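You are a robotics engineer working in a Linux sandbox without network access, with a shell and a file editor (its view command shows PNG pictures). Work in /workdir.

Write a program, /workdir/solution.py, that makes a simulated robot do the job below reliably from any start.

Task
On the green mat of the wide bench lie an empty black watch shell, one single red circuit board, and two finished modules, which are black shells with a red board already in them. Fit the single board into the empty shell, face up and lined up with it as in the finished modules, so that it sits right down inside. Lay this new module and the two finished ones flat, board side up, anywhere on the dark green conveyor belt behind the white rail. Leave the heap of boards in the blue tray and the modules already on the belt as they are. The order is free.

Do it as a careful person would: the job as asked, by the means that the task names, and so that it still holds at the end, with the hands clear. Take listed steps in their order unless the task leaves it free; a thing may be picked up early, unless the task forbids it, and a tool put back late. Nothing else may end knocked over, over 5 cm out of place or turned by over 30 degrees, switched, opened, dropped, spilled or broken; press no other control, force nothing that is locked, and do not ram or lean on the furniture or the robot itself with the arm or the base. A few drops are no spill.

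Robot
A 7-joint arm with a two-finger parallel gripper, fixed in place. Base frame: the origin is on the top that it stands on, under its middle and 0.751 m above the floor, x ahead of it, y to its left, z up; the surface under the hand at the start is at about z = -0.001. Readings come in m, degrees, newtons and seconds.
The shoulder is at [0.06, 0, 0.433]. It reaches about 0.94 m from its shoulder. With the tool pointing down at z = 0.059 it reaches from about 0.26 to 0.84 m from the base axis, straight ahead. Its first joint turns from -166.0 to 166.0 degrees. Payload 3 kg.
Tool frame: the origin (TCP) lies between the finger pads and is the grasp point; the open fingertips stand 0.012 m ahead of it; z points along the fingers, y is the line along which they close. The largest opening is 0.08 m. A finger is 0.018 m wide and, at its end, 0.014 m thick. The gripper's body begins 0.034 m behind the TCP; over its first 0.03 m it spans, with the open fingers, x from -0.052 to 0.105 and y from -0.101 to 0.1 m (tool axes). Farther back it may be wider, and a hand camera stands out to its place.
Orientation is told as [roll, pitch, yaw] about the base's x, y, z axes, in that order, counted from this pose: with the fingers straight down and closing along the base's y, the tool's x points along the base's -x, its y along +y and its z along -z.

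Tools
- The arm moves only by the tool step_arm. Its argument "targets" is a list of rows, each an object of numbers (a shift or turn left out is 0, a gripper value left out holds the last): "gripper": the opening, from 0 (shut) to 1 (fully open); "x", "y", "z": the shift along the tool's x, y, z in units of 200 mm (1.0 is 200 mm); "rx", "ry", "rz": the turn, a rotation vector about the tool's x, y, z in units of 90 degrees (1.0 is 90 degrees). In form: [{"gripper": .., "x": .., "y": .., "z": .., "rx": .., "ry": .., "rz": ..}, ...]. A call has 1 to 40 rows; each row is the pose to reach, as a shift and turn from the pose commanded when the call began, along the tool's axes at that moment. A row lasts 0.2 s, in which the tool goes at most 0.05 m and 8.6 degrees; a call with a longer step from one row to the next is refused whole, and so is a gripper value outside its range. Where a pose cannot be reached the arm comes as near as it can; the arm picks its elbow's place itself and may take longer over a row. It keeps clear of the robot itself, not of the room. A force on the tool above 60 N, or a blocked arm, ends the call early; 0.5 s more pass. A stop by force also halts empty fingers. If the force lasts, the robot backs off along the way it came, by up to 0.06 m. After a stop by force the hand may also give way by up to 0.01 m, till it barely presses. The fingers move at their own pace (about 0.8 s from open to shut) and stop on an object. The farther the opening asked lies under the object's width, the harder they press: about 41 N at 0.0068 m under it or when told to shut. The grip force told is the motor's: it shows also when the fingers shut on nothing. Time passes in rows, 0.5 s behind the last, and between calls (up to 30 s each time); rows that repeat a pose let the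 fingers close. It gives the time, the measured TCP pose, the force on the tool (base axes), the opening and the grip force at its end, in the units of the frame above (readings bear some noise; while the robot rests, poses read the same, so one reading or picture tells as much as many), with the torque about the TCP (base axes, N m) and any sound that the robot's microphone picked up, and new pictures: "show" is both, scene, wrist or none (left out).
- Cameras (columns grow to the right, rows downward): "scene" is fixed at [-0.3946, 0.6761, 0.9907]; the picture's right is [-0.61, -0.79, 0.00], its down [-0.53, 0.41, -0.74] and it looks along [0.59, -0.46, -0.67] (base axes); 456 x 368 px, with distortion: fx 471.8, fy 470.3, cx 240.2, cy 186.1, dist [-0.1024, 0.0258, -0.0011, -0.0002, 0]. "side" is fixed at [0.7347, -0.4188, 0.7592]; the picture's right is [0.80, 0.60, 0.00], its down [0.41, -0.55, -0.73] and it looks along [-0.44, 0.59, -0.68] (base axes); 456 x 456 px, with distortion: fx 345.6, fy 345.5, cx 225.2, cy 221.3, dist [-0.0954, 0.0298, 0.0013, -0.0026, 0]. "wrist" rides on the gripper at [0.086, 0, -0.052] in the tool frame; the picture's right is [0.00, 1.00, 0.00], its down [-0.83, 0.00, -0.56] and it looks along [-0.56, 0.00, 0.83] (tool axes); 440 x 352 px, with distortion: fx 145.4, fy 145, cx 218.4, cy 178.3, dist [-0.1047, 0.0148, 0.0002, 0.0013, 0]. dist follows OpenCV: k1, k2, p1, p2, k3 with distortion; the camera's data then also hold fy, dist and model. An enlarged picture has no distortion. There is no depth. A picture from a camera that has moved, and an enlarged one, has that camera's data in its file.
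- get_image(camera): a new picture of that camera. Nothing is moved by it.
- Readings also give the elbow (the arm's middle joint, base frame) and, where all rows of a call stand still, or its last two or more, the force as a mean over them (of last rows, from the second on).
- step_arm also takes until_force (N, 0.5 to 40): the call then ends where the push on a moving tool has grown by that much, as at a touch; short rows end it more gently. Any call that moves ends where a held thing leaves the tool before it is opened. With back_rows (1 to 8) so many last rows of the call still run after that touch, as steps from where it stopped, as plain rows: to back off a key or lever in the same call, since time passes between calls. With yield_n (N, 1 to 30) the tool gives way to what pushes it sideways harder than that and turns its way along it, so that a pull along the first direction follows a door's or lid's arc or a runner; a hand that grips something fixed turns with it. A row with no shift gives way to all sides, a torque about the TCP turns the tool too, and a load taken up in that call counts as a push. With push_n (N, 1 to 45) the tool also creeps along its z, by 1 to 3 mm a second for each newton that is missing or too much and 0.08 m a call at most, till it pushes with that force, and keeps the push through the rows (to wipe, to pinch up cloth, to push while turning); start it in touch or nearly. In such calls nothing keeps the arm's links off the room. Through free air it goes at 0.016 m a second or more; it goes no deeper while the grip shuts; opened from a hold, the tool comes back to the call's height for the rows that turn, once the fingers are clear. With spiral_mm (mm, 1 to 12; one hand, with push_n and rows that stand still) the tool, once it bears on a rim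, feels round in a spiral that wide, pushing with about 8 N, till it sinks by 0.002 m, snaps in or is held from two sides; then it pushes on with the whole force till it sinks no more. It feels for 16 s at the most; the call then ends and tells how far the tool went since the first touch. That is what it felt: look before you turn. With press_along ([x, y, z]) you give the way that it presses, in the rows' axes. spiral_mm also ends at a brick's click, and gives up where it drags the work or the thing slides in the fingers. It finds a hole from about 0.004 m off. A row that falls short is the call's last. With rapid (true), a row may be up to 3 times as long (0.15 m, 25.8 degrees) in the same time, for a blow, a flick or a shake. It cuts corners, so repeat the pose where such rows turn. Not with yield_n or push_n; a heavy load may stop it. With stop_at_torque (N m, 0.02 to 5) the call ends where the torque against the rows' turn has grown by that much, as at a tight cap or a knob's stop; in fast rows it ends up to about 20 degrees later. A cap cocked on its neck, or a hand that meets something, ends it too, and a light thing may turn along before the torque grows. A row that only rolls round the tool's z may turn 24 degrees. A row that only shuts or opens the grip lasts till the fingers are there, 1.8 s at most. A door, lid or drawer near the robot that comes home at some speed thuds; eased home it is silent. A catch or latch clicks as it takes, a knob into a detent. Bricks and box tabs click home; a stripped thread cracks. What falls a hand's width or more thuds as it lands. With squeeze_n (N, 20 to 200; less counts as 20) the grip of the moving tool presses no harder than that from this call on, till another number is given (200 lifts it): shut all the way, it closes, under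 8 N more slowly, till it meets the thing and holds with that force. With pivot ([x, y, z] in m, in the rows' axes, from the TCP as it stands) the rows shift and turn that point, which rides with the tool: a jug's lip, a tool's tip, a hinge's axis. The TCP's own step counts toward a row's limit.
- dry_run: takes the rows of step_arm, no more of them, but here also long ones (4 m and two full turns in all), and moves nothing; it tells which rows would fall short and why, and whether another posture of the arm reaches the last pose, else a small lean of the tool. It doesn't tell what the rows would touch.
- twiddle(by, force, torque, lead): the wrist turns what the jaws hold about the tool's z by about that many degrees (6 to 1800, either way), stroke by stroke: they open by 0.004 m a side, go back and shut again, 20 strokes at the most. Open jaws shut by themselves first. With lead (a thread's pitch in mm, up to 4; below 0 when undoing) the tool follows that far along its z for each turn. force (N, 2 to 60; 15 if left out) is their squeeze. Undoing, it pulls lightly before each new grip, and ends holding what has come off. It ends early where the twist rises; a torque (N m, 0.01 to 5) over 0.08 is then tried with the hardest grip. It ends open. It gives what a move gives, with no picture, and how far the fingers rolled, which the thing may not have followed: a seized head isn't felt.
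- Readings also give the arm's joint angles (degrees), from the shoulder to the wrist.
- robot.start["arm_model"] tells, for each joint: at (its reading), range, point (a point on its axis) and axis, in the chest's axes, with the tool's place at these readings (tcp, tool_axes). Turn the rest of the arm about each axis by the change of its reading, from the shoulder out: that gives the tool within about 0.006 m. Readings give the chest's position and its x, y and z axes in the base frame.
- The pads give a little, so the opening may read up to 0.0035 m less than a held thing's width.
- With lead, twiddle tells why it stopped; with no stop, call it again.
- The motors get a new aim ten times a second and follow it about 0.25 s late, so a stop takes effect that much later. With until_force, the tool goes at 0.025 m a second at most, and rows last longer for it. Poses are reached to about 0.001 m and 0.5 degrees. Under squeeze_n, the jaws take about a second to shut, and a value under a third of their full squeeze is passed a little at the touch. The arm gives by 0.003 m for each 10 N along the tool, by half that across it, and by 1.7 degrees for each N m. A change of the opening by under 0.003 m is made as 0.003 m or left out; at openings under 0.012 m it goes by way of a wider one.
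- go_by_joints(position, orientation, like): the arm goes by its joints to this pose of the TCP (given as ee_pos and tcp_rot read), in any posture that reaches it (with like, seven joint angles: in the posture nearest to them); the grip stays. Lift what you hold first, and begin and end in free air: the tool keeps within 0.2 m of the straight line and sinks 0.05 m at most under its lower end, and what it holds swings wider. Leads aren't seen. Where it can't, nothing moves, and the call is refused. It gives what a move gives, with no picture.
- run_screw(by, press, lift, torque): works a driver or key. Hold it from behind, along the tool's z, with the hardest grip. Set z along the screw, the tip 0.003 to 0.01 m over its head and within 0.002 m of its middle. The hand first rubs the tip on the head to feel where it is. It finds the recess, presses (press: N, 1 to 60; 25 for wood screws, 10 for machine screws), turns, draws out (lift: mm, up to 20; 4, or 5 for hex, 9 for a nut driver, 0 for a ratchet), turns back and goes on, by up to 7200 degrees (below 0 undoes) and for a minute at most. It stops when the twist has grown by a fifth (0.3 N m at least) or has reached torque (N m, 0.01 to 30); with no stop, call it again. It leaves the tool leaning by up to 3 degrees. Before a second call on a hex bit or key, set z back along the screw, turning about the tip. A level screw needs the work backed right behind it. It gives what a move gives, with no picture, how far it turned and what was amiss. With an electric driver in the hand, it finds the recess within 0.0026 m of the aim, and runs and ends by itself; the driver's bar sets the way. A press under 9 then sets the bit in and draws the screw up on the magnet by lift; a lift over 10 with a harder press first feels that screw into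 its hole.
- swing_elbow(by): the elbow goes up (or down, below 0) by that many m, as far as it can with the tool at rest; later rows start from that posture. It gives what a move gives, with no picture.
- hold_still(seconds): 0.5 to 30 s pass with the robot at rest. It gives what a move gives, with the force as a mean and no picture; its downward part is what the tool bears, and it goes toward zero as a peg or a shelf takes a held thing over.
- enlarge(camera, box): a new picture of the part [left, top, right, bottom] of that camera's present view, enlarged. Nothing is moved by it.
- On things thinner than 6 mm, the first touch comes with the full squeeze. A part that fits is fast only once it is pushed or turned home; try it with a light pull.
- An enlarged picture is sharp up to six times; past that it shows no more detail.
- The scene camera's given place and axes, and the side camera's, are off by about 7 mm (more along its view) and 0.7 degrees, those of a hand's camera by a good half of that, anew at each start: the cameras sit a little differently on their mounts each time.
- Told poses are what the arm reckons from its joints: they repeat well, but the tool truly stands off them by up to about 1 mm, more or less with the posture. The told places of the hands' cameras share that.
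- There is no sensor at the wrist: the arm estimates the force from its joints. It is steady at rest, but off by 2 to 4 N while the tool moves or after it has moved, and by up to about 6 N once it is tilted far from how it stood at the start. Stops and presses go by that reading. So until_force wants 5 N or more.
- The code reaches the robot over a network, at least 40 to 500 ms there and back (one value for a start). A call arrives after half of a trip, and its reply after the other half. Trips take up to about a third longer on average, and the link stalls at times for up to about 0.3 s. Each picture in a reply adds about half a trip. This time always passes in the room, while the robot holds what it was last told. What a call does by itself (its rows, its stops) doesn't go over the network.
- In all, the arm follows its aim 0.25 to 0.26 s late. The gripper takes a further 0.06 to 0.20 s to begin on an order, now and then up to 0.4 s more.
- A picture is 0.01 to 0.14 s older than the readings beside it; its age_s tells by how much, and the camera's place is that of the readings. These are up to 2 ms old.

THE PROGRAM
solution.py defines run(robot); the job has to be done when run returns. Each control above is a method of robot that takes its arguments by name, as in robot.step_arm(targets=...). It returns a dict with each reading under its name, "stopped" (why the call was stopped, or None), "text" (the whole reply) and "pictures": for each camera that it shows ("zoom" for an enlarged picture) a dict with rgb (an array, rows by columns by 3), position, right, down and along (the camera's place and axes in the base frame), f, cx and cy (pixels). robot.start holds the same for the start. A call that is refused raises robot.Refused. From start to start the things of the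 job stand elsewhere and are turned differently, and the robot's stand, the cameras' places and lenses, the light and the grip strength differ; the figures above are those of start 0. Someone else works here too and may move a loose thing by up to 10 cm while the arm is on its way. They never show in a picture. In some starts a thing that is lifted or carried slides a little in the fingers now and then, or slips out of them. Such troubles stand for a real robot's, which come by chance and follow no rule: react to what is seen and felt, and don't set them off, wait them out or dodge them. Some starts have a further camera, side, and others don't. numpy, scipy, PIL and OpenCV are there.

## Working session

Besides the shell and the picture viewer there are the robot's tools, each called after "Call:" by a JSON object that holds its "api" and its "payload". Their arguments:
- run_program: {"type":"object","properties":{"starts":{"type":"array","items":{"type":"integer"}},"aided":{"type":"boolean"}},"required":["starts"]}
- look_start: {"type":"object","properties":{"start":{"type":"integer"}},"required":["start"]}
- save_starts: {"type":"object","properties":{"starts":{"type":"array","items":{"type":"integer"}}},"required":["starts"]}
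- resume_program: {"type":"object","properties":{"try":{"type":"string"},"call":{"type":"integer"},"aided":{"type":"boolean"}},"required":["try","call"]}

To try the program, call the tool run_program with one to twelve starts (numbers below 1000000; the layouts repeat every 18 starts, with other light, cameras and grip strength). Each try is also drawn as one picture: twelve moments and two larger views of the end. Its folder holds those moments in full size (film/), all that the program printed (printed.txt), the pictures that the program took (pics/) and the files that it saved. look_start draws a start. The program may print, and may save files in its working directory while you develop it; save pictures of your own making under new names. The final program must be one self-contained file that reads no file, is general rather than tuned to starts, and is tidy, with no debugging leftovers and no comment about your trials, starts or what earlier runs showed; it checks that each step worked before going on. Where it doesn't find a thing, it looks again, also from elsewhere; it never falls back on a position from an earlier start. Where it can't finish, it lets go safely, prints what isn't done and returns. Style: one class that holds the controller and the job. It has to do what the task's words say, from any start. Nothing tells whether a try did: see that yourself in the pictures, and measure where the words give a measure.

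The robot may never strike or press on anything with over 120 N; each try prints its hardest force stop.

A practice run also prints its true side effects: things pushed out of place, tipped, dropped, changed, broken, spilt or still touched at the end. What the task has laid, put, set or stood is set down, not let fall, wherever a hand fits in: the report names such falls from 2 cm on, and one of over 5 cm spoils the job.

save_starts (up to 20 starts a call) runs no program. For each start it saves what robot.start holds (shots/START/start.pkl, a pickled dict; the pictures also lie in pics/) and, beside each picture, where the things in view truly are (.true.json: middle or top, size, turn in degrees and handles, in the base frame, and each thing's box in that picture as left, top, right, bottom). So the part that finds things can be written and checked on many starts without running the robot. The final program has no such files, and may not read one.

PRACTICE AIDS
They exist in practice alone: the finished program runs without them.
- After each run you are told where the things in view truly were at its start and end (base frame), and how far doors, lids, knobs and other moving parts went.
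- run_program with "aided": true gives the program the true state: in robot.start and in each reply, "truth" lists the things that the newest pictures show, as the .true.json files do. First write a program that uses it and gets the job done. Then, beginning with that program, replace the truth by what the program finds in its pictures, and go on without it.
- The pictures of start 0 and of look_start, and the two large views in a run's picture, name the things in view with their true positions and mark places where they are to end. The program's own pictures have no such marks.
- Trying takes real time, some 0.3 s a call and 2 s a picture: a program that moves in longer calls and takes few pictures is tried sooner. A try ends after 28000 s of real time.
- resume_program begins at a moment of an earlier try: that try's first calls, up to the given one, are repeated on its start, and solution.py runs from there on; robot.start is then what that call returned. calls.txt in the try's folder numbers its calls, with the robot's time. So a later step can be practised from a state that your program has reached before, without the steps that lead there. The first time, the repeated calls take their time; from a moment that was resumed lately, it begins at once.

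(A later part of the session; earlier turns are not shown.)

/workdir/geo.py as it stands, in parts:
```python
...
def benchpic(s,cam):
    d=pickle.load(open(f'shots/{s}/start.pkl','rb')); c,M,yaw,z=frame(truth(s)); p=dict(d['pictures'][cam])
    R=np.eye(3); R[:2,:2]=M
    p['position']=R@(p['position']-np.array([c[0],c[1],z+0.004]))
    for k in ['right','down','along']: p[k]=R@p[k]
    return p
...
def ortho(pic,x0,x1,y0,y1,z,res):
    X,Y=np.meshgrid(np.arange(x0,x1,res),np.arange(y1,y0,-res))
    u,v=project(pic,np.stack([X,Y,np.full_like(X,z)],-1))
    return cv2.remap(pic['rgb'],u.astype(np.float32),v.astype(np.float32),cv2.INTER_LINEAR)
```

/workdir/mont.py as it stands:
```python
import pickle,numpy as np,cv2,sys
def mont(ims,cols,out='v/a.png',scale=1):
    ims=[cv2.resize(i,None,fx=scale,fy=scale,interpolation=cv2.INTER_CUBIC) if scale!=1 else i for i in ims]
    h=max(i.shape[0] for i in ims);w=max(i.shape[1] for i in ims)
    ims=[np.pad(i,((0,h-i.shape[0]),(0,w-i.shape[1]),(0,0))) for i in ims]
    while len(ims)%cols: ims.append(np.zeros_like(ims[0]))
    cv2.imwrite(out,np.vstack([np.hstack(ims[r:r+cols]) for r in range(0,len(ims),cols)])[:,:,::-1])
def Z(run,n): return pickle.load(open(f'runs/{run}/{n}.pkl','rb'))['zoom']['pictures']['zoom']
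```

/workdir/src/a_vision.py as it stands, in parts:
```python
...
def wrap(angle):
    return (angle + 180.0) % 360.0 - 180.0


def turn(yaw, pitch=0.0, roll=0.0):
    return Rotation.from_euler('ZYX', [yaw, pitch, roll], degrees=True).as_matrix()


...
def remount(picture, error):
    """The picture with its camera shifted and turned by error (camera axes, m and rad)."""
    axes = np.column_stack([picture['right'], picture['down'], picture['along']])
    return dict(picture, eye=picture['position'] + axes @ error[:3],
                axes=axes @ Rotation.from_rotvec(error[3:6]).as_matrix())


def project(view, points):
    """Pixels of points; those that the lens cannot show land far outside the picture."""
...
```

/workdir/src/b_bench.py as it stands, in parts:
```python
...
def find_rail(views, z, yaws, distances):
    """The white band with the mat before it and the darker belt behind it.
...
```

View /workdir/start0/pics/000_scene.png

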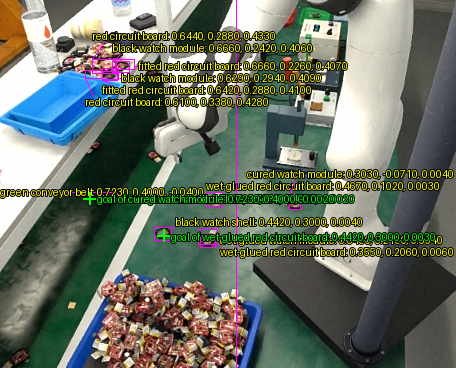

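```bash
cd /workdir && python tv.py && ls runs runs/004 runs/005 runs/006 && cat runs/006/printed.txt | head -60
```

```text
board0     search 0.73 0.32 q 0.89 0.28 [453.1  108.09  -1.58 309.93  -1.48   1.65] 0.3s
board1     search 0.49 0.29 q 0.89 0.31 [453.   108.    -1.62 310.04  -1.16   0.88] 0.3s
board2     search 0.58 0.27 q 0.91 0.28 [452.41 107.63  -1.   310.69  -0.55  -0.98] 0.3s
board3     search 0.81 0.31 q 0.93 0.38 [452.85 107.55  -1.59 310.36  -2.03  -0.83] 0.2s
board4     search 0.70 0.26 q 0.99 0.34 [453.06 108.03  -2.19 310.69  -1.62  -0.56] 0.2s
board5     search 0.58 0.27 q 0.81 0.41 [453.28 107.74  -1.94 309.99  -2.43   0.66] 0.2s
board6     search 0.67 0.25 q 0.94 0.12 [453.38 107.89  -1.78 309.8   -1.91   1.07] 0.2s
boardfar1  search 0.42 0.30 q 0.76 0.31 [452.25 108.73  -1.43 309.96  -1.44   0.21] 0.2s
boardfar3  search 0.54 0.22 q 0.86 0.34 [452.24 106.85  -1.35 309.95  -2.6   -0.19] 0.2s
mod0       search 0.59 0.58 q 0.94 1.00 [342.95 215.27   1.39 295.9    0.56   0.94][343.01 215.4    5.66 296.12  -0.05  -0.23] 0.2s
mod1       search 0.44 0.62 q 0.83 0.88 [342.92 215.29   1.14 296.13   0.67   0.33][342.96 215.31   5.5  296.06   0.09  -0.25] 0.2s
mod2       search 0.59 0.54 q 0.93 0.61 [342.88 215.1    1.36 296.89   1.01  -0.71][343.37 216.42   4.76 300.56   0.05  -4.71] 0.3s
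mod3       search 0.64 0.62 q 0.87 0.54 [342.69 215.2    1.35 296.47   0.37  -0.86][341.37 212.73   7.97 292.7    0.04  -0.78] 0.3s
mod4       search 0.63 0.49 q 0.91 0.46 [342.54 215.2    1.52 296.27   1.12  -0.18][341.08 214.9    9.28 299.7   -0.67  -8.35] 0.3s
mod5       search 0.50 0.42 q 0.84 0.56 [342.74 215.34   1.54 296.01   1.73   0.51][344.05 214.9    5.78 296.8   -2.35  -9.71] 0.3s
modfar1    search 0.32 0.42 q 0.61 0.71 [343.15 214.96   1.72 296.16  -1.66  -2.  ][345.04 210.71   6.18 115.94  -3.34  -0.04] 0.2s
modfar3    search 0.39 0.44 q 0.66 0.63 [342.21 214.86   1.64 296.23   0.11  -0.57][336.91 212.23   7.12 207.95   0.05  -1.06] 0.2s
shell0     search 0.13 0.70 q 0.33 0.87 [442.02 299.82   5.88  87.38  -0.06  -0.27] 0.2s
shell1     search 0.20 0.80 q 0.32 0.95 [442.35 299.72   5.26  87.34  -0.14  -0.61] 0.2s
shell2     search 0.19 0.66 q 0.38 0.97 [441.88 299.45   6.24  87.29   0.18  -0.1 ] 0.2s
shell3     search 0.20 0.65 q 0.39 0.90 [442.1  299.8    5.56  87.28  -0.14   0.05] 0.2s
shell4     search 0.14 0.63 q 0.28 0.51 [443.92 298.88   7.61  85.69   1.73  -2.45] 0.3s
shell5     search 0.18 0.78 q 0.37 0.97 [442.02 299.72   5.33  87.23  -0.06   0.69] 0.2s
shellfar1  search 0.14 0.52 q 0.34 0.71 [441.66 299.83   5.4   87.93   1.24  -0.45] 0.2s
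runs:
002_start0
004_start0
005_start0
006_start0ls: cannot access 'runs/004': No such file or directory
ls: cannot access 'runs/005': No such file or directory
ls: cannot access 'runs/006': No such file or directory
```

View /workdir/v/a.png

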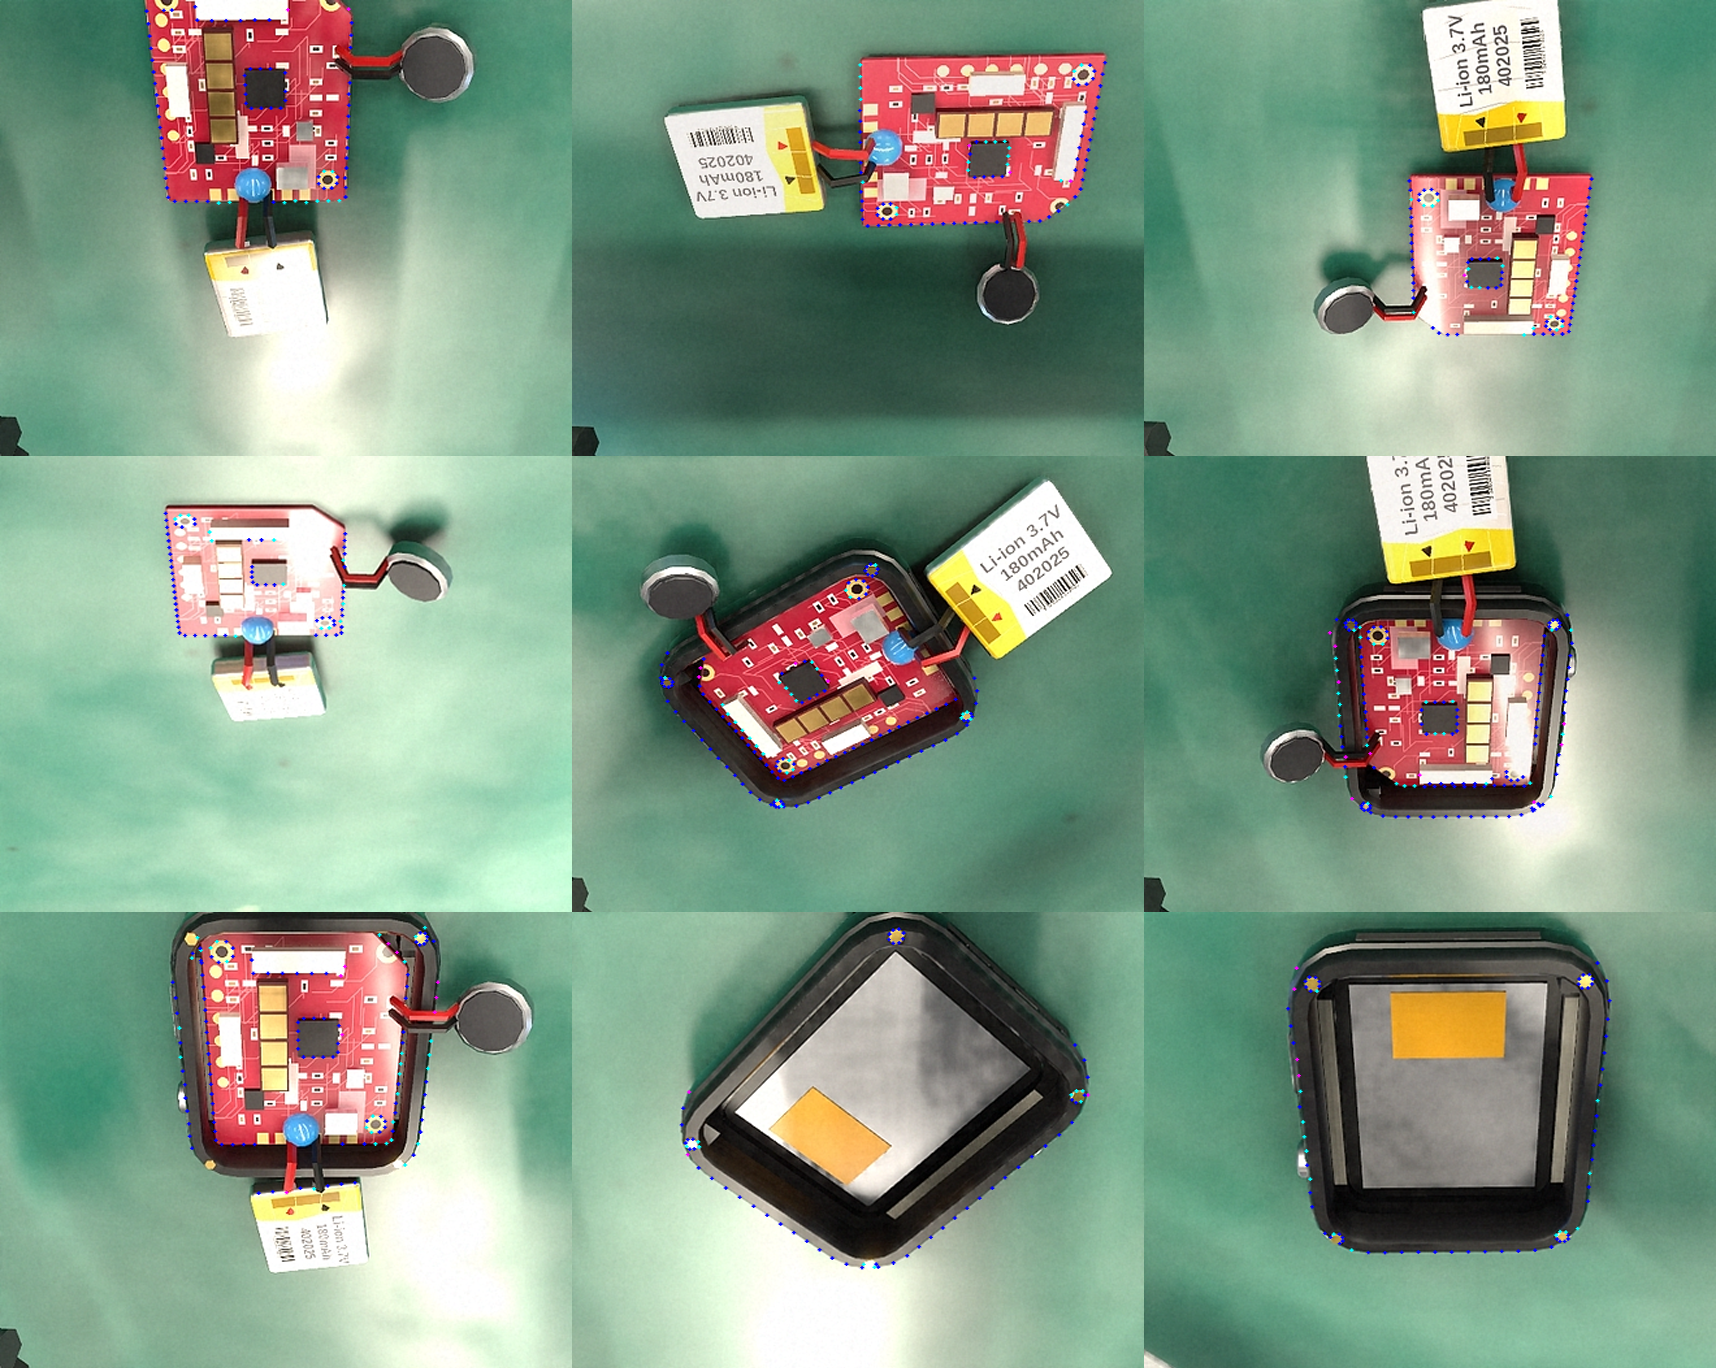

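```bash
cd /workdir && ls runs/005_start0 runs/006_start0 && cut -c1-260 runs/005_start0/printed.txt | head -120; python -c "
from mont import *
mont([Z('005_start0',n)['rgb'] for n in ['pre','down','gripped','lifted','behind','over','in','released','modpre','moddown','modlift','placed']],4)"
```

```text
runs/005_start0:
behind.pkl
calls.txt
down.pkl
film
film.png
gripped.pkl
in.pkl
lifted.pkl
moddown.pkl
modlift.pkl
modpre.pkl
over.pkl
pics
placed.pkl
pre.pkl
printed.txt
released.pkl
scene.pkl
side.pkl
solution.py

runs/006_start0:
after20_0.pkl
after20_1.pkl
after20_2.pkl
after35_0.pkl
after35_1.pkl
after35_2.pkl
after8_0.pkl
after8_1.pkl
after8_2.pkl
before0.pkl
before1.pkl
before2.pkl
calls.txt
film
film.png
pics
printed.txt
solution.py
move [0.4751 0.084  0.05  ] -> [0.4744, 0.0845, 0.0497] [0.0, 0.1, -42.4] [0.0, 0.6, 0.1] 0.0342 None [14.3, 35.9, 0.0, 143.7, 14.3, 0.4, 42.5]
move [0.4751 0.084  0.02  ] -> [0.4752, 0.0842, 0.0198] [0.0, 0.1, -42.2] [-0.2, 0.4, 0.5] 0.0342 None [13.3, 41.7, 1.0, 140.7, 14.2, -2.5, 42.1]
move [0.4749 0.0839 0.0202] -> [0.4751, 0.0842, 0.0199] [0.0, 0.1, -42.2] [-0.2, 0.4, 0.5] 0.0342 None [13.3, 41.7, 1.0, 140.7, 14.2, -2.5, 42.0]
move [0.4749 0.0839 0.0062] -> [0.4752, 0.0846, 0.0117] [0.0, 0.1, -42.2] [0.2, 0.1, 1.8] 0.0342 stopped in row 7: the force on the tool changed by as much as was asked; the commanded pose now lies on the row's line, as far along as the tool got [13.1, 43.3, 1
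time: 6.0
ee_pos: [0.4752, 0.0846, 0.0117]
tcp_rot: [0.0, 0.1, -42.2]
wrist_force: [0.2, 0.1, 1.8]
moment: [-0.01, -0.03, 0.06]
opening: 0.0342
finger_force: 0.0
joint angles: [13.1, 43.3, 1.2, 139.9, 14.2, -3.2, 42.0]
elbow: [0.3291, 0.0641, 0.6069]
joints allow a turn about the tool's z of: [120.0, -320.0]
chest position: [-0.0, 0.0001, 0.4329]
chest axes: [[1.0, 0.0, 0.0], [0.0, 1.0, 0.0], [0.0, 0.0, 1.0]]
stopped in row 7: the force on the tool changed by as much as was asked; the commanded pose now lies on the row's line, as far along as the tool got
time: 6.0
ee_pos: [0.4752, 0.0846, 0.0117]
tcp_rot: [0.0, 0.1, -42.2]
wrist_force: [0.2, 0.1, 1.8]
moment: [-0.01, -0.03, 0.06]
opening: 0.0342
finger_force: 0.0
joint angles: [13.1, 43.3, 1.2, 139.9, 14.2, -3.2, 42.0]
elbow: [0.3291, 0.0641, 0.6069]
joints allow a turn about the tool's z of: [120.0, -320.0]
chest position: [-0.0, 0.0001, 0.4329]
chest axes: [[1.0, 0.0, 0.0], [0.0, 1.0, 0.0], [0.0, 0.0, 1.0]]
stopped in row 7: the force on the tool changed by as much as was asked; the commanded pose now lies on the row's line, as far along as the tool got
time: 7.2
ee_pos: [0.4754, 0.0846, 0.0117]
tcp_rot: [0.0, 0.1, -42.2]
wrist_force: [0.8, 0.3, 0.9]
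mean force: [0.58, 0.28, 1.0]
moment: [-0.02, -0.02, 0.05]
opening: 0.0342
finger_force: 0.0
joint angles: [13.1, 43.3, 1.2, 139.9, 14.2, -3.2, 42.0]
elbow: [0.3291, 0.0641, 0.6069]
chest position: [-0.0, 0.0001, 0.4329]
chest axes: [[1.0, 0.0, 0.0], [0.0, 1.0, 0.0], [0.0, 0.0, 1.0]]
move [0.4751 0.084  0.0127] -> [0.4749, 0.0841, 0.0128] [0.0, 0.1, -42.7] [0.2, 1.0, 0.6] 0.0342 None [13.0, 43.0, 1.2, 140.0, 14.4, -3.2, 42.2]
grip 0.0 0.0157 24.9 [0.4748, 0.0841, 0.0128] [0.2, 0.9, 0.7]
time: 10.5
ee_pos: [0.4748, 0.0841, 0.0128]
tcp_rot: [0.0, 0.1, -42.7]
wrist_force: [0.2, 0.9, 0.7]
mean force: [0.21, 0.96, 0.7]
moment: [-0.12, -0.13, 0.05]
opening: 0.0157
finger_force: 24.9
joint angles: [13.0, 43.1, 1.3, 140.0, 14.4, -3.1, 42.2]
elbow: [0.3292, 0.0641, 0.608]
joints allow a turn about the tool's z of: [120.0, -320.0]
chest position: [-0.0, 0.0001, 0.4329]
chest axes: [[1.0, 0.0, 0.0], [0.0, 1.0, 0.0], [0.0, 0.0, 1.0]]
gripped [('wet-glued red circuit board', [0.467, 0.102, 0.003], -51.0, 3, [-0.003, 0.01]), ('black watch shell', [0.442, 0.3, 0.004], 87.0, 0, [-0.001, 0.008]), ('wet-glued watch module', [0.343, 0.215, 0.004], -64.0, 0, [-0.001, 0.008]), ('wet-glued red circu
move [0.4751 0.084  0.0307] -> [0.4744, 0.0837, 0.0302] [0.0, 0.1, -42.7] [0.3, -1.2, -0.1] 0.0157 None [13.6, 39.7, 0.7, 141.9, 14.6, -1.6, 42.3]
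lifted [('wet-glued red circuit board', [0.467, 0.102, 0.021], -51.0, 3, [0.014, 0.027]), ('black watch shell', [0.442, 0.3, 0.004], 87.0, 0, [-0.001, 0.008]), ('wet-glued watch module', [0.343, 0.215, 0.004], -64.0, 0, [-0.001, 0.008]), ('wet-glued red circui
move [0.4442 0.3722 0.0307] -> [0.4448, 0.3721, 0.0303] [0.1, 0.1, 94.2] [-1.6, -0.8, 0.0] 0.0157 None [27.8, 47.3, 11.8, 119.9, -33.2, 16.0, -26.2]
behind [('wet-glued red circuit board', [0.438, 0.353, 0.019], 86.0, 7, [0.01, 0.028]), ('black watch shell', [0.442, 0.3, 0.004], 87.0, 0, [-0.001, 0.008]), ('wet-glued watch module', [0.343, 0.215, 0.004], -64.0, 0, [-0.001, 0.008]), ('wet-glued red circuit 
move [0.4423 0.3323 0.0247] -> [0.4431, 0.332, 0.0248] [0.0, 0.1, 94.1] [0.3, 1.0, -1.0] 0.0157 None [26.0, 46.0, 9.4, 124.7, -35.3, 11.9, -26.9]
move [0.4415 0.3326 0.0246] -> [0.4421, 0.3318, 0.0244] [0.0, 0.1, 94.2] [0.1, 0.6, -0.3] 0.0157 None [26.1, 46.0, 9.3, 124.8, -35.3, 11.8, -26.8]
move [0.4417 0.333  0.0249] -> [0.4427, 0.3329, 0.0244] [0.0, 0.1, 94.2] [0.4, -0.1, -0.2] 0.0157 None [26.1, 46.1, 9.4, 124.6, -35.3, 11.9, -26.8]
over [('wet-glued red circuit board', [0.435, 0.314, 0.013], 86.0, 7, [0.004, 0.022]), ('black watch shell', [0.441, 0.299, 0.004], 86.0, 0, [-0.001, 0.008]), ('wet-glued watch module', [0.343, 0.215, 0.004], -64.0, 0, [-0.001, 0.008]), ('wet-glued red circuit
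move [0.4423 0.3323 0.0197] -> [0.4428, 0.3331, 0.0216] [-0.1, 0.4, 94.2] [0.5, 1.0, 5.6] 0.0157 None [26.7, 46.5, 8.9, 124.3, -35.4, 11.9, -26.5]
dz0.008 [('wet-glued red circuit board', [0.435, 0.314, 0.011], 86.0, 5, [0.003, 0.019]), ('black watch shell', [0.441, 0.299, 0.004], 86.0, 0, [-0.001, 0.008]), ('wet-glued watch module', [0.343, 0.215, 0.004], -64.0, 0, [-0.001, 0.008]), ('wet-glued red circ
[-0.17, -0.16, 0.02]
move [0.4423 0.3323 0.0177] -> [0.443, 0.3331, 0.0213] [-0.2, 0.3, 94.2] [-1.3, 0.5, 9.4] 0.0157 None [26.8, 46.5, 8.8, 124.3, -35.5, 11.6, -26.4]
dz0.006 [('wet-glued red circuit board', [0.436, 0.314, 0.011], 86.0, 4, [0.004, 0.018]), ('black watch shell', [0.441, 0.299, 0.004], 86.0, 0, [-0.001, 0.008]), ('wet-glued watch module', [0.343, 0.215, 0.004], -64.0, 0, [-0.001, 0.008]), ('wet-glued red circ
[-0.13, -0.22, -0.01]
move [0.4423 0.3323 0.0167] -> [0.4432, 0.3333, 0.0212] [-0.2, 0.4, 94.2] [-0.7, -1.1, 12.4] 0.0157 None [26.9, 46.5, 8.7, 124.2, -35.5, 11.7, -26.3]
dz0.005 [('wet-glued red circuit board', [0.436, 0.314, 0.011], 86.0, 4, [0.004, 0.018]), ('black watch shell', [0.442, 0.299, 0.004], 86.0, 0, [-0.001, 0.008]), ('wet-glued watch module', [0.343, 0.215, 0.004], -64.0, 0, [-0.001, 0.008]), ('wet-glued red circ
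[-0.19, -0.21, -0.02]
move [0.4423 0.3323 0.0157] -> [0.4436, 0.3336, 0.0209] [-0.2, 0.4, 94.2] [-0.9, -1.5, 14.5] 0.0157 None [26.8, 46.6, 8.8, 124.1, -35.4, 11.9, -26.4]
dz0.004 [('wet-glued red circuit board', [0.436, 0.314, 0.011], 86.0, 4, [0.004, 0.018]), ('black watch shell', [0.442, 0.3, 0.004], 86.0, 0, [-0.001, 0.008]), ('wet-glued watch module', [0.343, 0.215, 0.004], -64.0, 0, [-0.001, 0.008]), ('wet-glued red circui
[-0.21, -0.13, -0.01]
grip 0.026 0.0258 0.1 [0.4433, 0.3339, 0.0208] [0.1, -0.7, 0.4]
released [('wet-glued red circuit board', [0.436, 0.314, 0.011], 86.0, 4, [0.004, 0.018]), ('black watch shell', [0.442, 0.3, 0.004], 86.0, 0, [-0.001, 0.008]), ('wet-glued watch module', [0.343, 0.215, 0.004], -64.0, 0, [-0.001, 0.008]), ('wet-glued red circu
move [0.4423 0.3323 0.0357] -> [0.4427, 0.3318, 0.0355] [0.0, 0.1, 94.7] [-0.5, 0.2, -1.0] 0.0258 None [25.2, 44.3, 10.3, 125.8, -35.1, 12.7, -27.6]
move [0.4426 0.3092 0.0317] -> [0.4432, 0.3091, 0.0318] [0.1, 0.1, 87.0] [-1.8, 0.6, -0.1] 0.0456 None [25.3, 43.7, 8.0, 128.3, -33.5, 10.1, -22.9]
move [0.442  0.3094 0.0316] -> [0.4432, 0.3093, 0.0318] [0.1, 0.1, 87.1] [-1.7, 0.6, -0.1] 0.0456 None [25.3, 43.7, 8.0, 128.3, -33.5, 10.1, -22.9]
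move [0.4414 0.3093 0.0315] -> [0.4417, 0.3091, 0.0316] [0.1, 0.1, 87.1] [-1.7, 0.6, -0.5] 0.0456 None [25.5, 43.6, 7.9, 128.5, -33.5, 9.9, -22.7]
move [0.4426 0.3092 0.0132] -> [0.4427, 0.3089, 0.0124] [0.1, 0.1, 87.1] [-1.4, -0.8, 0.7] 0.0456 None [26.7, 46.8, 6.5, 126.5, -34.0, 8.5, -22.2]
move [0.4425 0.3096 0.014 ] -> [0.4428, 0.3088, 0.0134] [0.1, 0.1, 87.1] [-1.2, -0.2, 0.0] 0.0456 None [26.7, 46.6, 6.5, 126.6, -34.0, 8.6, -22.2]
move [0.4423 0.31   0.0138] -> [0.4427, 0.3088, 0.0134] [0.1, 0.1, 87.1] [-1.3, -0.2, 0.0] 0.0456 None [26.7, 46.6, 6.5, 126.6, -34.0, 8.6, -22.2]
grip 0.0 0.0321 23.9 [0.4429, 0.3093, 0.0133] [-0.6, 0.5, -0.1]
modgrip [('wet-glued red circuit board', [0.435, 0.313, 0.007], 87.0, 0, [0.002, 0.012]), ('black watch shell', [0.442, 0.3, 0.004], 87.0, 0, [-0.001, 0.008]), ('wet-glued watch module', [0.343, 0.215, 0.004], -64.0, 0, [-0.001, 0.008]), ('wet-glued red circui
move [0.4423 0.31   0.0298] -> [0.4429, 0.3095, 0.0296] [0.1, 0.1, 87.1] [-1.1, 1.5, 0.2] 0.0321 None [25.5, 44.0, 7.9, 128.0, -33.5, 10.0, -22.8]
modlift [('wet-glued red circuit board', [0.435, 0.313, 0.023], 87.0, 0, [0.018, 0.028]), ('black watch shell', [0.442, 0.3, 0.02], 87.0, 0, [0.015, 0.024]), ('wet-glued watch module', [0.343, 0.215, 0.004], -64.0, 0, [-0.001, 0.008]), ('wet-glued red circuit 
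move [0.5553 0.3898 0.0292] -> [0.5561, 0.3887, 0.0289] [0.2, -0.1, 129.8] [-1.0, -0.6, 0.0] 0.0321 None [15.4, 58.7, 22.2, 98.2, -38.5, 31.2, -68.1]
belt [('wet-glued red circuit board', [0.548, 0.387, 0.023], 130.0, 0, [0.018, 0.028]), ('black watch shell', [0.562, 0.381, 0.019], 129.0, 0, [0.015, 0.024]), ('wet-glued watch module', [0.343, 0.215, 0.004], -64.0, 0, [-0.001, 0.008]), ('wet-glued red circui
move [0.5553 0.3898 0.0012] -> [0.5556, 0.389, 0.0094] [0.1, -0.1, 129.8] [-1.4, -0.6, 0.8] 0.0321 stopped in row 11: the force on the tool changed by as much as was asked; the commanded pose now lies on the row's line, as far along as the tool got [16.3, 61.3
time: 45.0
ee_pos: [0.5556, 0.389, 0.0094]
tcp_rot: [0.1, -0.1, 129.8]
wrist_force: [-1.4, -0.6, 0.8]
moment: [0.15, -0.14, -0.02]
opening: 0.0321
finger_force: 24.4
joint angles: [16.3, 61.3, 21.2, 96.3, -39.1, 30.2, -67.8]
elbow: [0.3529, 0.1169, 0.5168]
joints allow a turn about the tool's z of: [240.0, -150.0]
chest position: [-0.0, 0.0001, 0.4329]
chest axes: [[1.0, 0.0, 0.0], [0.0, 1.0, 0.0], [0.0, 0.0, 1.0]]
stopped in row 11: the force on the tool changed by as much as was asked; the commanded pose now lies on the row's line, as far along as the tool got
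time: 45.0
ee_pos: [0.5556, 0.389, 0.0094]
tcp_rot: [0.1, -0.1, 129.8]
wrist_force: [-1.4, -0.6, 0.8]
moment: [0.15, -0.14, -0.02]
opening: 0.0321
finger_force: 24.4
joint angles: [16.3, 61.3, 21.2, 96.3, -39.1, 30.2, -67.8]
elbow: [0.3529, 0.1169, 0.5168]
joints allow a turn about the tool's z of: [240.0, -150.0]
chest position: [-0.0, 0.0001, 0.4329]
chest axes: [[1.0, 0.0, 0.0], [0.0, 1.0, 0.0], [0.0, 0.0, 1.0]]
stopped in row 11: the force on the tool changed by as much as was asked; the commanded pose now lies on the row's line, as far along as the tool got
```

View /workdir/v/a.png

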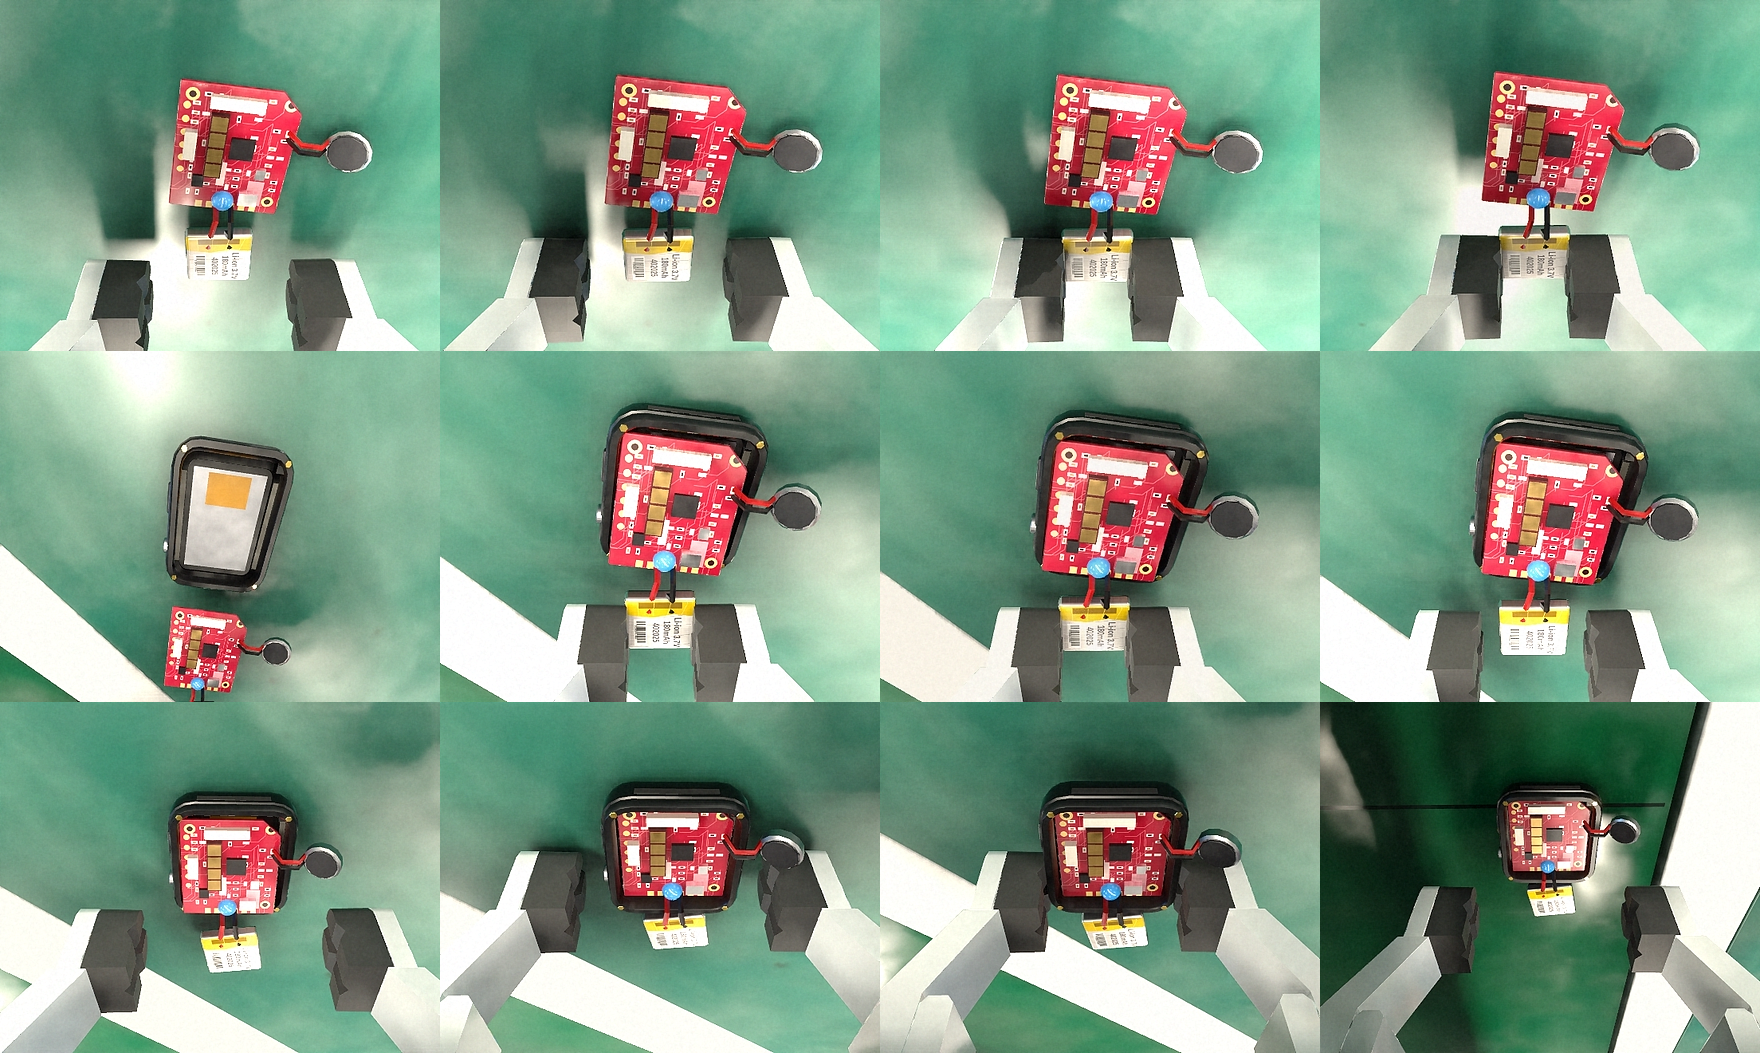

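```bash
cd /workdir && cat > t_ground.py <<'EOF'
import sys; sys.path.insert(0,'src')
from geo import *
from mont import mont
for s in range(18):
    p=benchpic(s,'scene'); t=-p['position'][2]/p['along'][2]; q=p['position']+t*p['along']
    p2=benchpic(s,'side'); t=-p2['position'][2]/p2['along'][2]; q2=p2['position']+t*p2['along']
    print(s,np.round(p['position'],2),np.round(q[:2],2),np.round(p2['position'],2),np.round(q2[:2],2))
ims=[]
for s in map(int,sys.argv[1:]):
    for cam in ['scene','side','wrist']:
        p=benchpic(s,cam)
        if cam=='wrist': p['rgb']=p['rgb'].copy(); p['rgb'][205:]=0
        ims.append(ortho(p,-0.7,0.7,-0.95,0.1,0.0,0.0025))
mont(ims,3)
EOF
python t_ground.py 0 1 2 3
```

```text
0 [-0.93 -0.68  0.99] [ 0.15 -0.44] [ 0.63 -0.52  0.76] [-0.18 -0.47]
1 [ 0.63 -0.58  0.78] [-0.16 -0.47] [ 0.38 -1.05  1.18] [-0.07 -0.42]
2 [-0.42 -0.68  0.87] [ 0.18 -0.43] [-0.17 -1.3   1.  ] [ 0.18 -0.32]
3 [-0.46 -0.81  0.74] [ 0.28 -0.39] [-0.57 -1.48  1.22] [ 0.24 -0.34]
4 [ 0.44 -1.05  0.6 ] [-0.2  -0.33] [ 0.56 -1.21  1.49] [-0.08 -0.38]
5 [-0.48 -0.63  0.84] [ 0.17 -0.43] [-1.04 -0.86  1.3 ] [ 0.19 -0.4 ]
6 [-0.84 -0.89  0.89] [ 0.23 -0.4 ] [-0.12 -1.02  0.8 ] [ 0.19 -0.37]
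7 [-0.72 -0.8   1.07] [ 0.18 -0.42] [-0.53 -0.21  0.82] [ 0.12 -0.53]
8 [ 0.62 -0.51  0.79] [-0.18 -0.47] [ 0.66 -1.29  0.76] [-0.21 -0.3 ]
9 [-0.68 -0.37  0.69] [ 0.2  -0.44] [ 0.03 -1.13  0.69] [ 0.18 -0.31]
10 [-0.57 -0.71  0.73] [ 0.2  -0.42] [-0.26 -1.33  0.95] [ 0.24 -0.35]
11 [-0.24 -1.15  1.11] [ 0.18 -0.35] [-0.53 -0.65  0.78] [ 0.23 -0.41]
12 [ 0.66 -1.17  0.79] [-0.22 -0.34] [ 0.38 -1.57  1.21] [-0.12 -0.32]
13 [-0.47 -0.93  0.67] [ 0.26 -0.4 ] [-0.92 -1.36  1.08] [ 0.19 -0.25]
14 [-0.79 -0.77  0.99] [ 0.19 -0.41] [-0.16 -0.98  0.82] [ 0.19 -0.4 ]
15 [-0.46 -0.97  0.63] [ 0.28 -0.39] [-0.91 -1.44  1.01] [ 0.28 -0.32]
16 [ 0.43 -0.76  0.86] [-0.14 -0.45] [ 1.32 -0.75  1.05] [-0.23 -0.41]
17 [-0.4  -0.72  0.88] [ 0.18 -0.45] [-0.9  -1.06  1.34] [ 0.2 -0.4]
```

View /workdir/v/a.png

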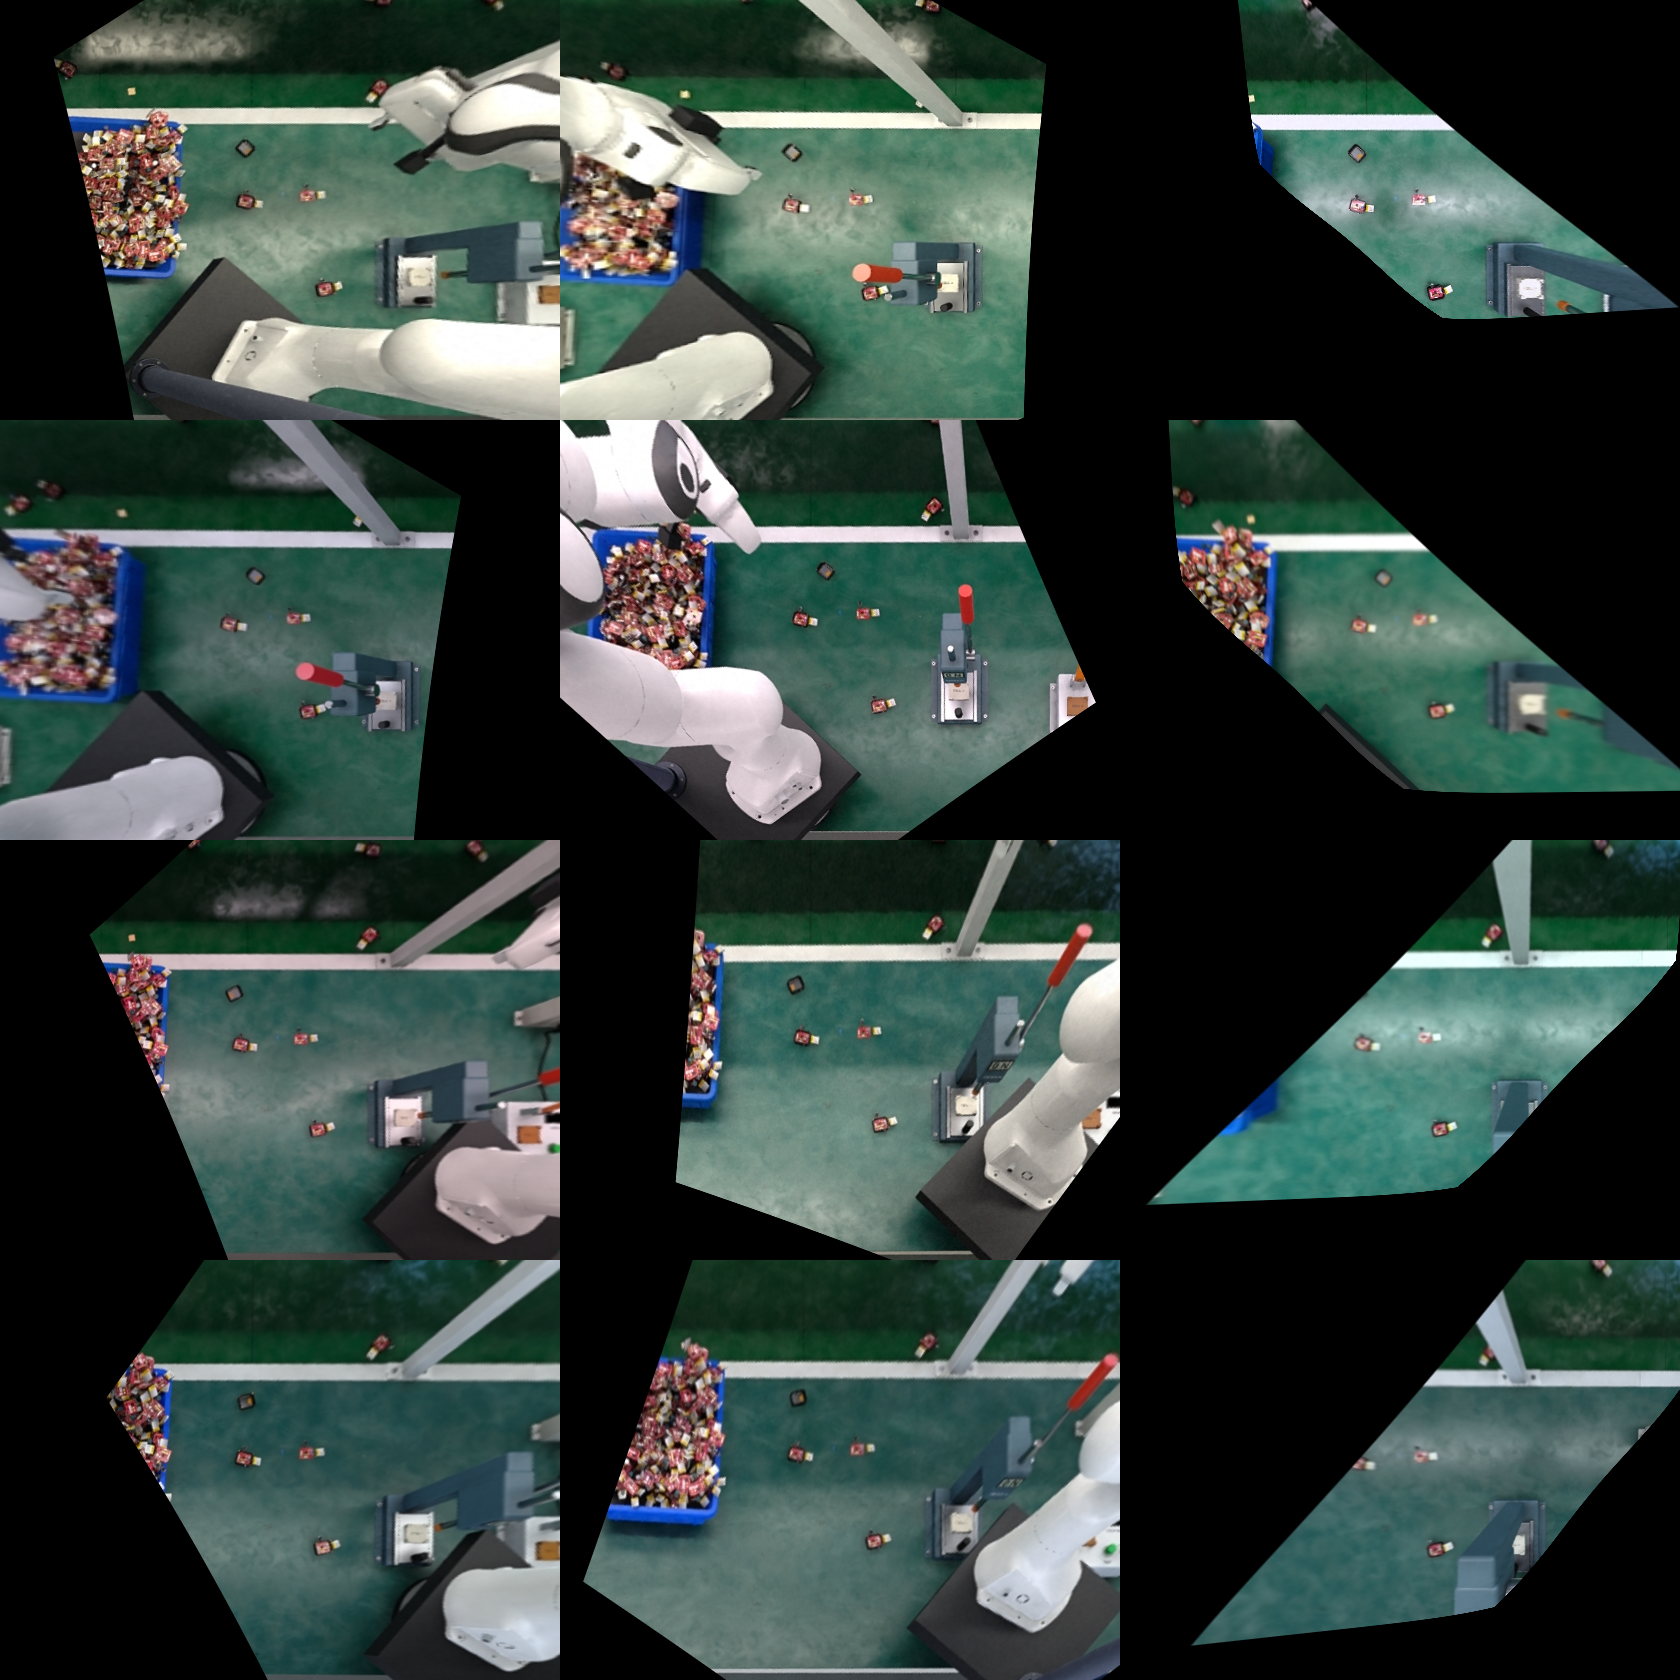

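```bash
cd /workdir && cat > src/c_arm0.py <<'EOF'


TOOL_DOWN = np.diag([-1.0, 1.0, -1.0])
SURVEY_HEIGHT = 0.40
LANE = -0.19


class Job:
    def __init__(self, robot):
        self.robot = robot
        self.mount = np.zeros(6)
        self.mat = 0.0
        self.tool = np.zeros(6)
        self.read(robot.start)

    def read(self, reply):
        roll, pitch, yaw = reply['tcp_rot']
        self.tool = np.r_[reply['ee_pos'], self.tool[3] + wrap(yaw - self.tool[3]), pitch, roll]
        self.reply = reply
        return reply

    def rows(self, poses):
        axes = turn(*self.tool[3:]) @ TOOL_DOWN
        rows = []
        for pose in poses:
            spin = Rotation.from_matrix(axes.T @ turn(*pose[3:]) @ TOOL_DOWN).as_rotvec(degrees=True)
            values = np.r_[axes.T @ (pose[:3] - self.tool[:3]) / 0.2, spin / 90]
            rows.append(dict(zip(('x', 'y', 'z', 'rx', 'ry', 'rz'), map(float, values))))
        return rows

    def move(self, goal, pace=0.03, **options):
        way = goal - self.tool
        count = int(max(np.linalg.norm(way[:3]) / pace, np.linalg.norm(way[3:]) / 7.5)) + 1
        poses = self.tool + way * np.arange(1, count + 1)[:, None] / count
        for k in range(0, count, 20):
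            reply = self.read(self.robot.step_arm(targets=self.rows(poses[k:k + 20]), **options))
            print('move', np.round(goal, 4), self.tool.round(4), reply['joint angles'], reply['elbow'], reply['stopped'])
            if reply['stopped']:
                return False
        return True

    def on_bench(self, along, depth):
        return turn(self.rail[0])[:2, :2] @ [along, self.rail[1] + depth]

    def place_of(self, point):
        return point[:2] @ turn(self.rail[0])[:2, :2] - [0, self.rail[1]]

    def run(self):
        import pickle
        views = []
        for name, picture in self.robot.start['pictures'].items():
            view = remount(picture, np.zeros(6))
            view['scenery'] = picture['rgb'].astype(np.float32)
            if name == 'wrist':
                view['scenery'][205:] = np.nan
            views.append(view)
        self.rail = find_rail(views, 0.0, np.arange(-180, 180, 1.5), np.arange(0.2, 1.2, 0.006))
        print('rail', self.rail)
        things = {}
        def note(reply):
            for t in reply['truth']:
                c = np.array(t.get('centre', t.get('top')))
                a, d = self.place_of(c)
                if ('watch' in t['name'] or 'circuit' in t['name']) and c[2] < 0.012 and d < -0.02:
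                    if not any(np.linalg.norm(c - q) < 0.03 for q in things.values()):
                        things[len(things)] = c
        note(self.robot.start)
        along, depth = self.place_of(self.tool)
        if depth > LANE:
            self.move(np.r_[self.on_bench(along, LANE), self.tool[2:]])
        self.move(np.r_[self.tool[:2], SURVEY_HEIGHT, self.tool[3:]])
        middle = np.mean([self.place_of(c) for c in things.values()], axis=0)[0]
        spot = self.on_bench(middle, -0.22)
        az = np.degrees(np.arctan2(spot[1], spot[0]))
        data = dict(start=self.robot.start, views=[], rail=self.rail)
        for k, rel in enumerate((0, -90, 100)):
            self.move(np.r_[spot, SURVEY_HEIGHT, az + rel, 0, 0])
            full = self.robot.get_image(camera='wrist')
            note(full)
            view = remount(full['pictures']['wrist'], np.zeros(6))
            zooms = []
            for c in things.values():
                u, v = project(view, c)
                if k < 2 and 20 < u < 420 and 15 < v < 200:
                    u = np.clip(u, 37, 403); v = np.clip(v, 29, 320)
                    zooms.append((c, self.robot.enlarge(camera='wrist', box=[int(u - 37), int(v - 29), int(u + 37), int(v + 30)])['pictures']['zoom']))
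            data['views'].append((full, zooms))
        pickle.dump(data, open('survey.pkl', 'wb'))


def run(robot):
    Job(robot).run()
EOF
cat src/a_vision.py src/b_bench.py src/c_arm0.py > solution.py
```

```text
(no output)
```

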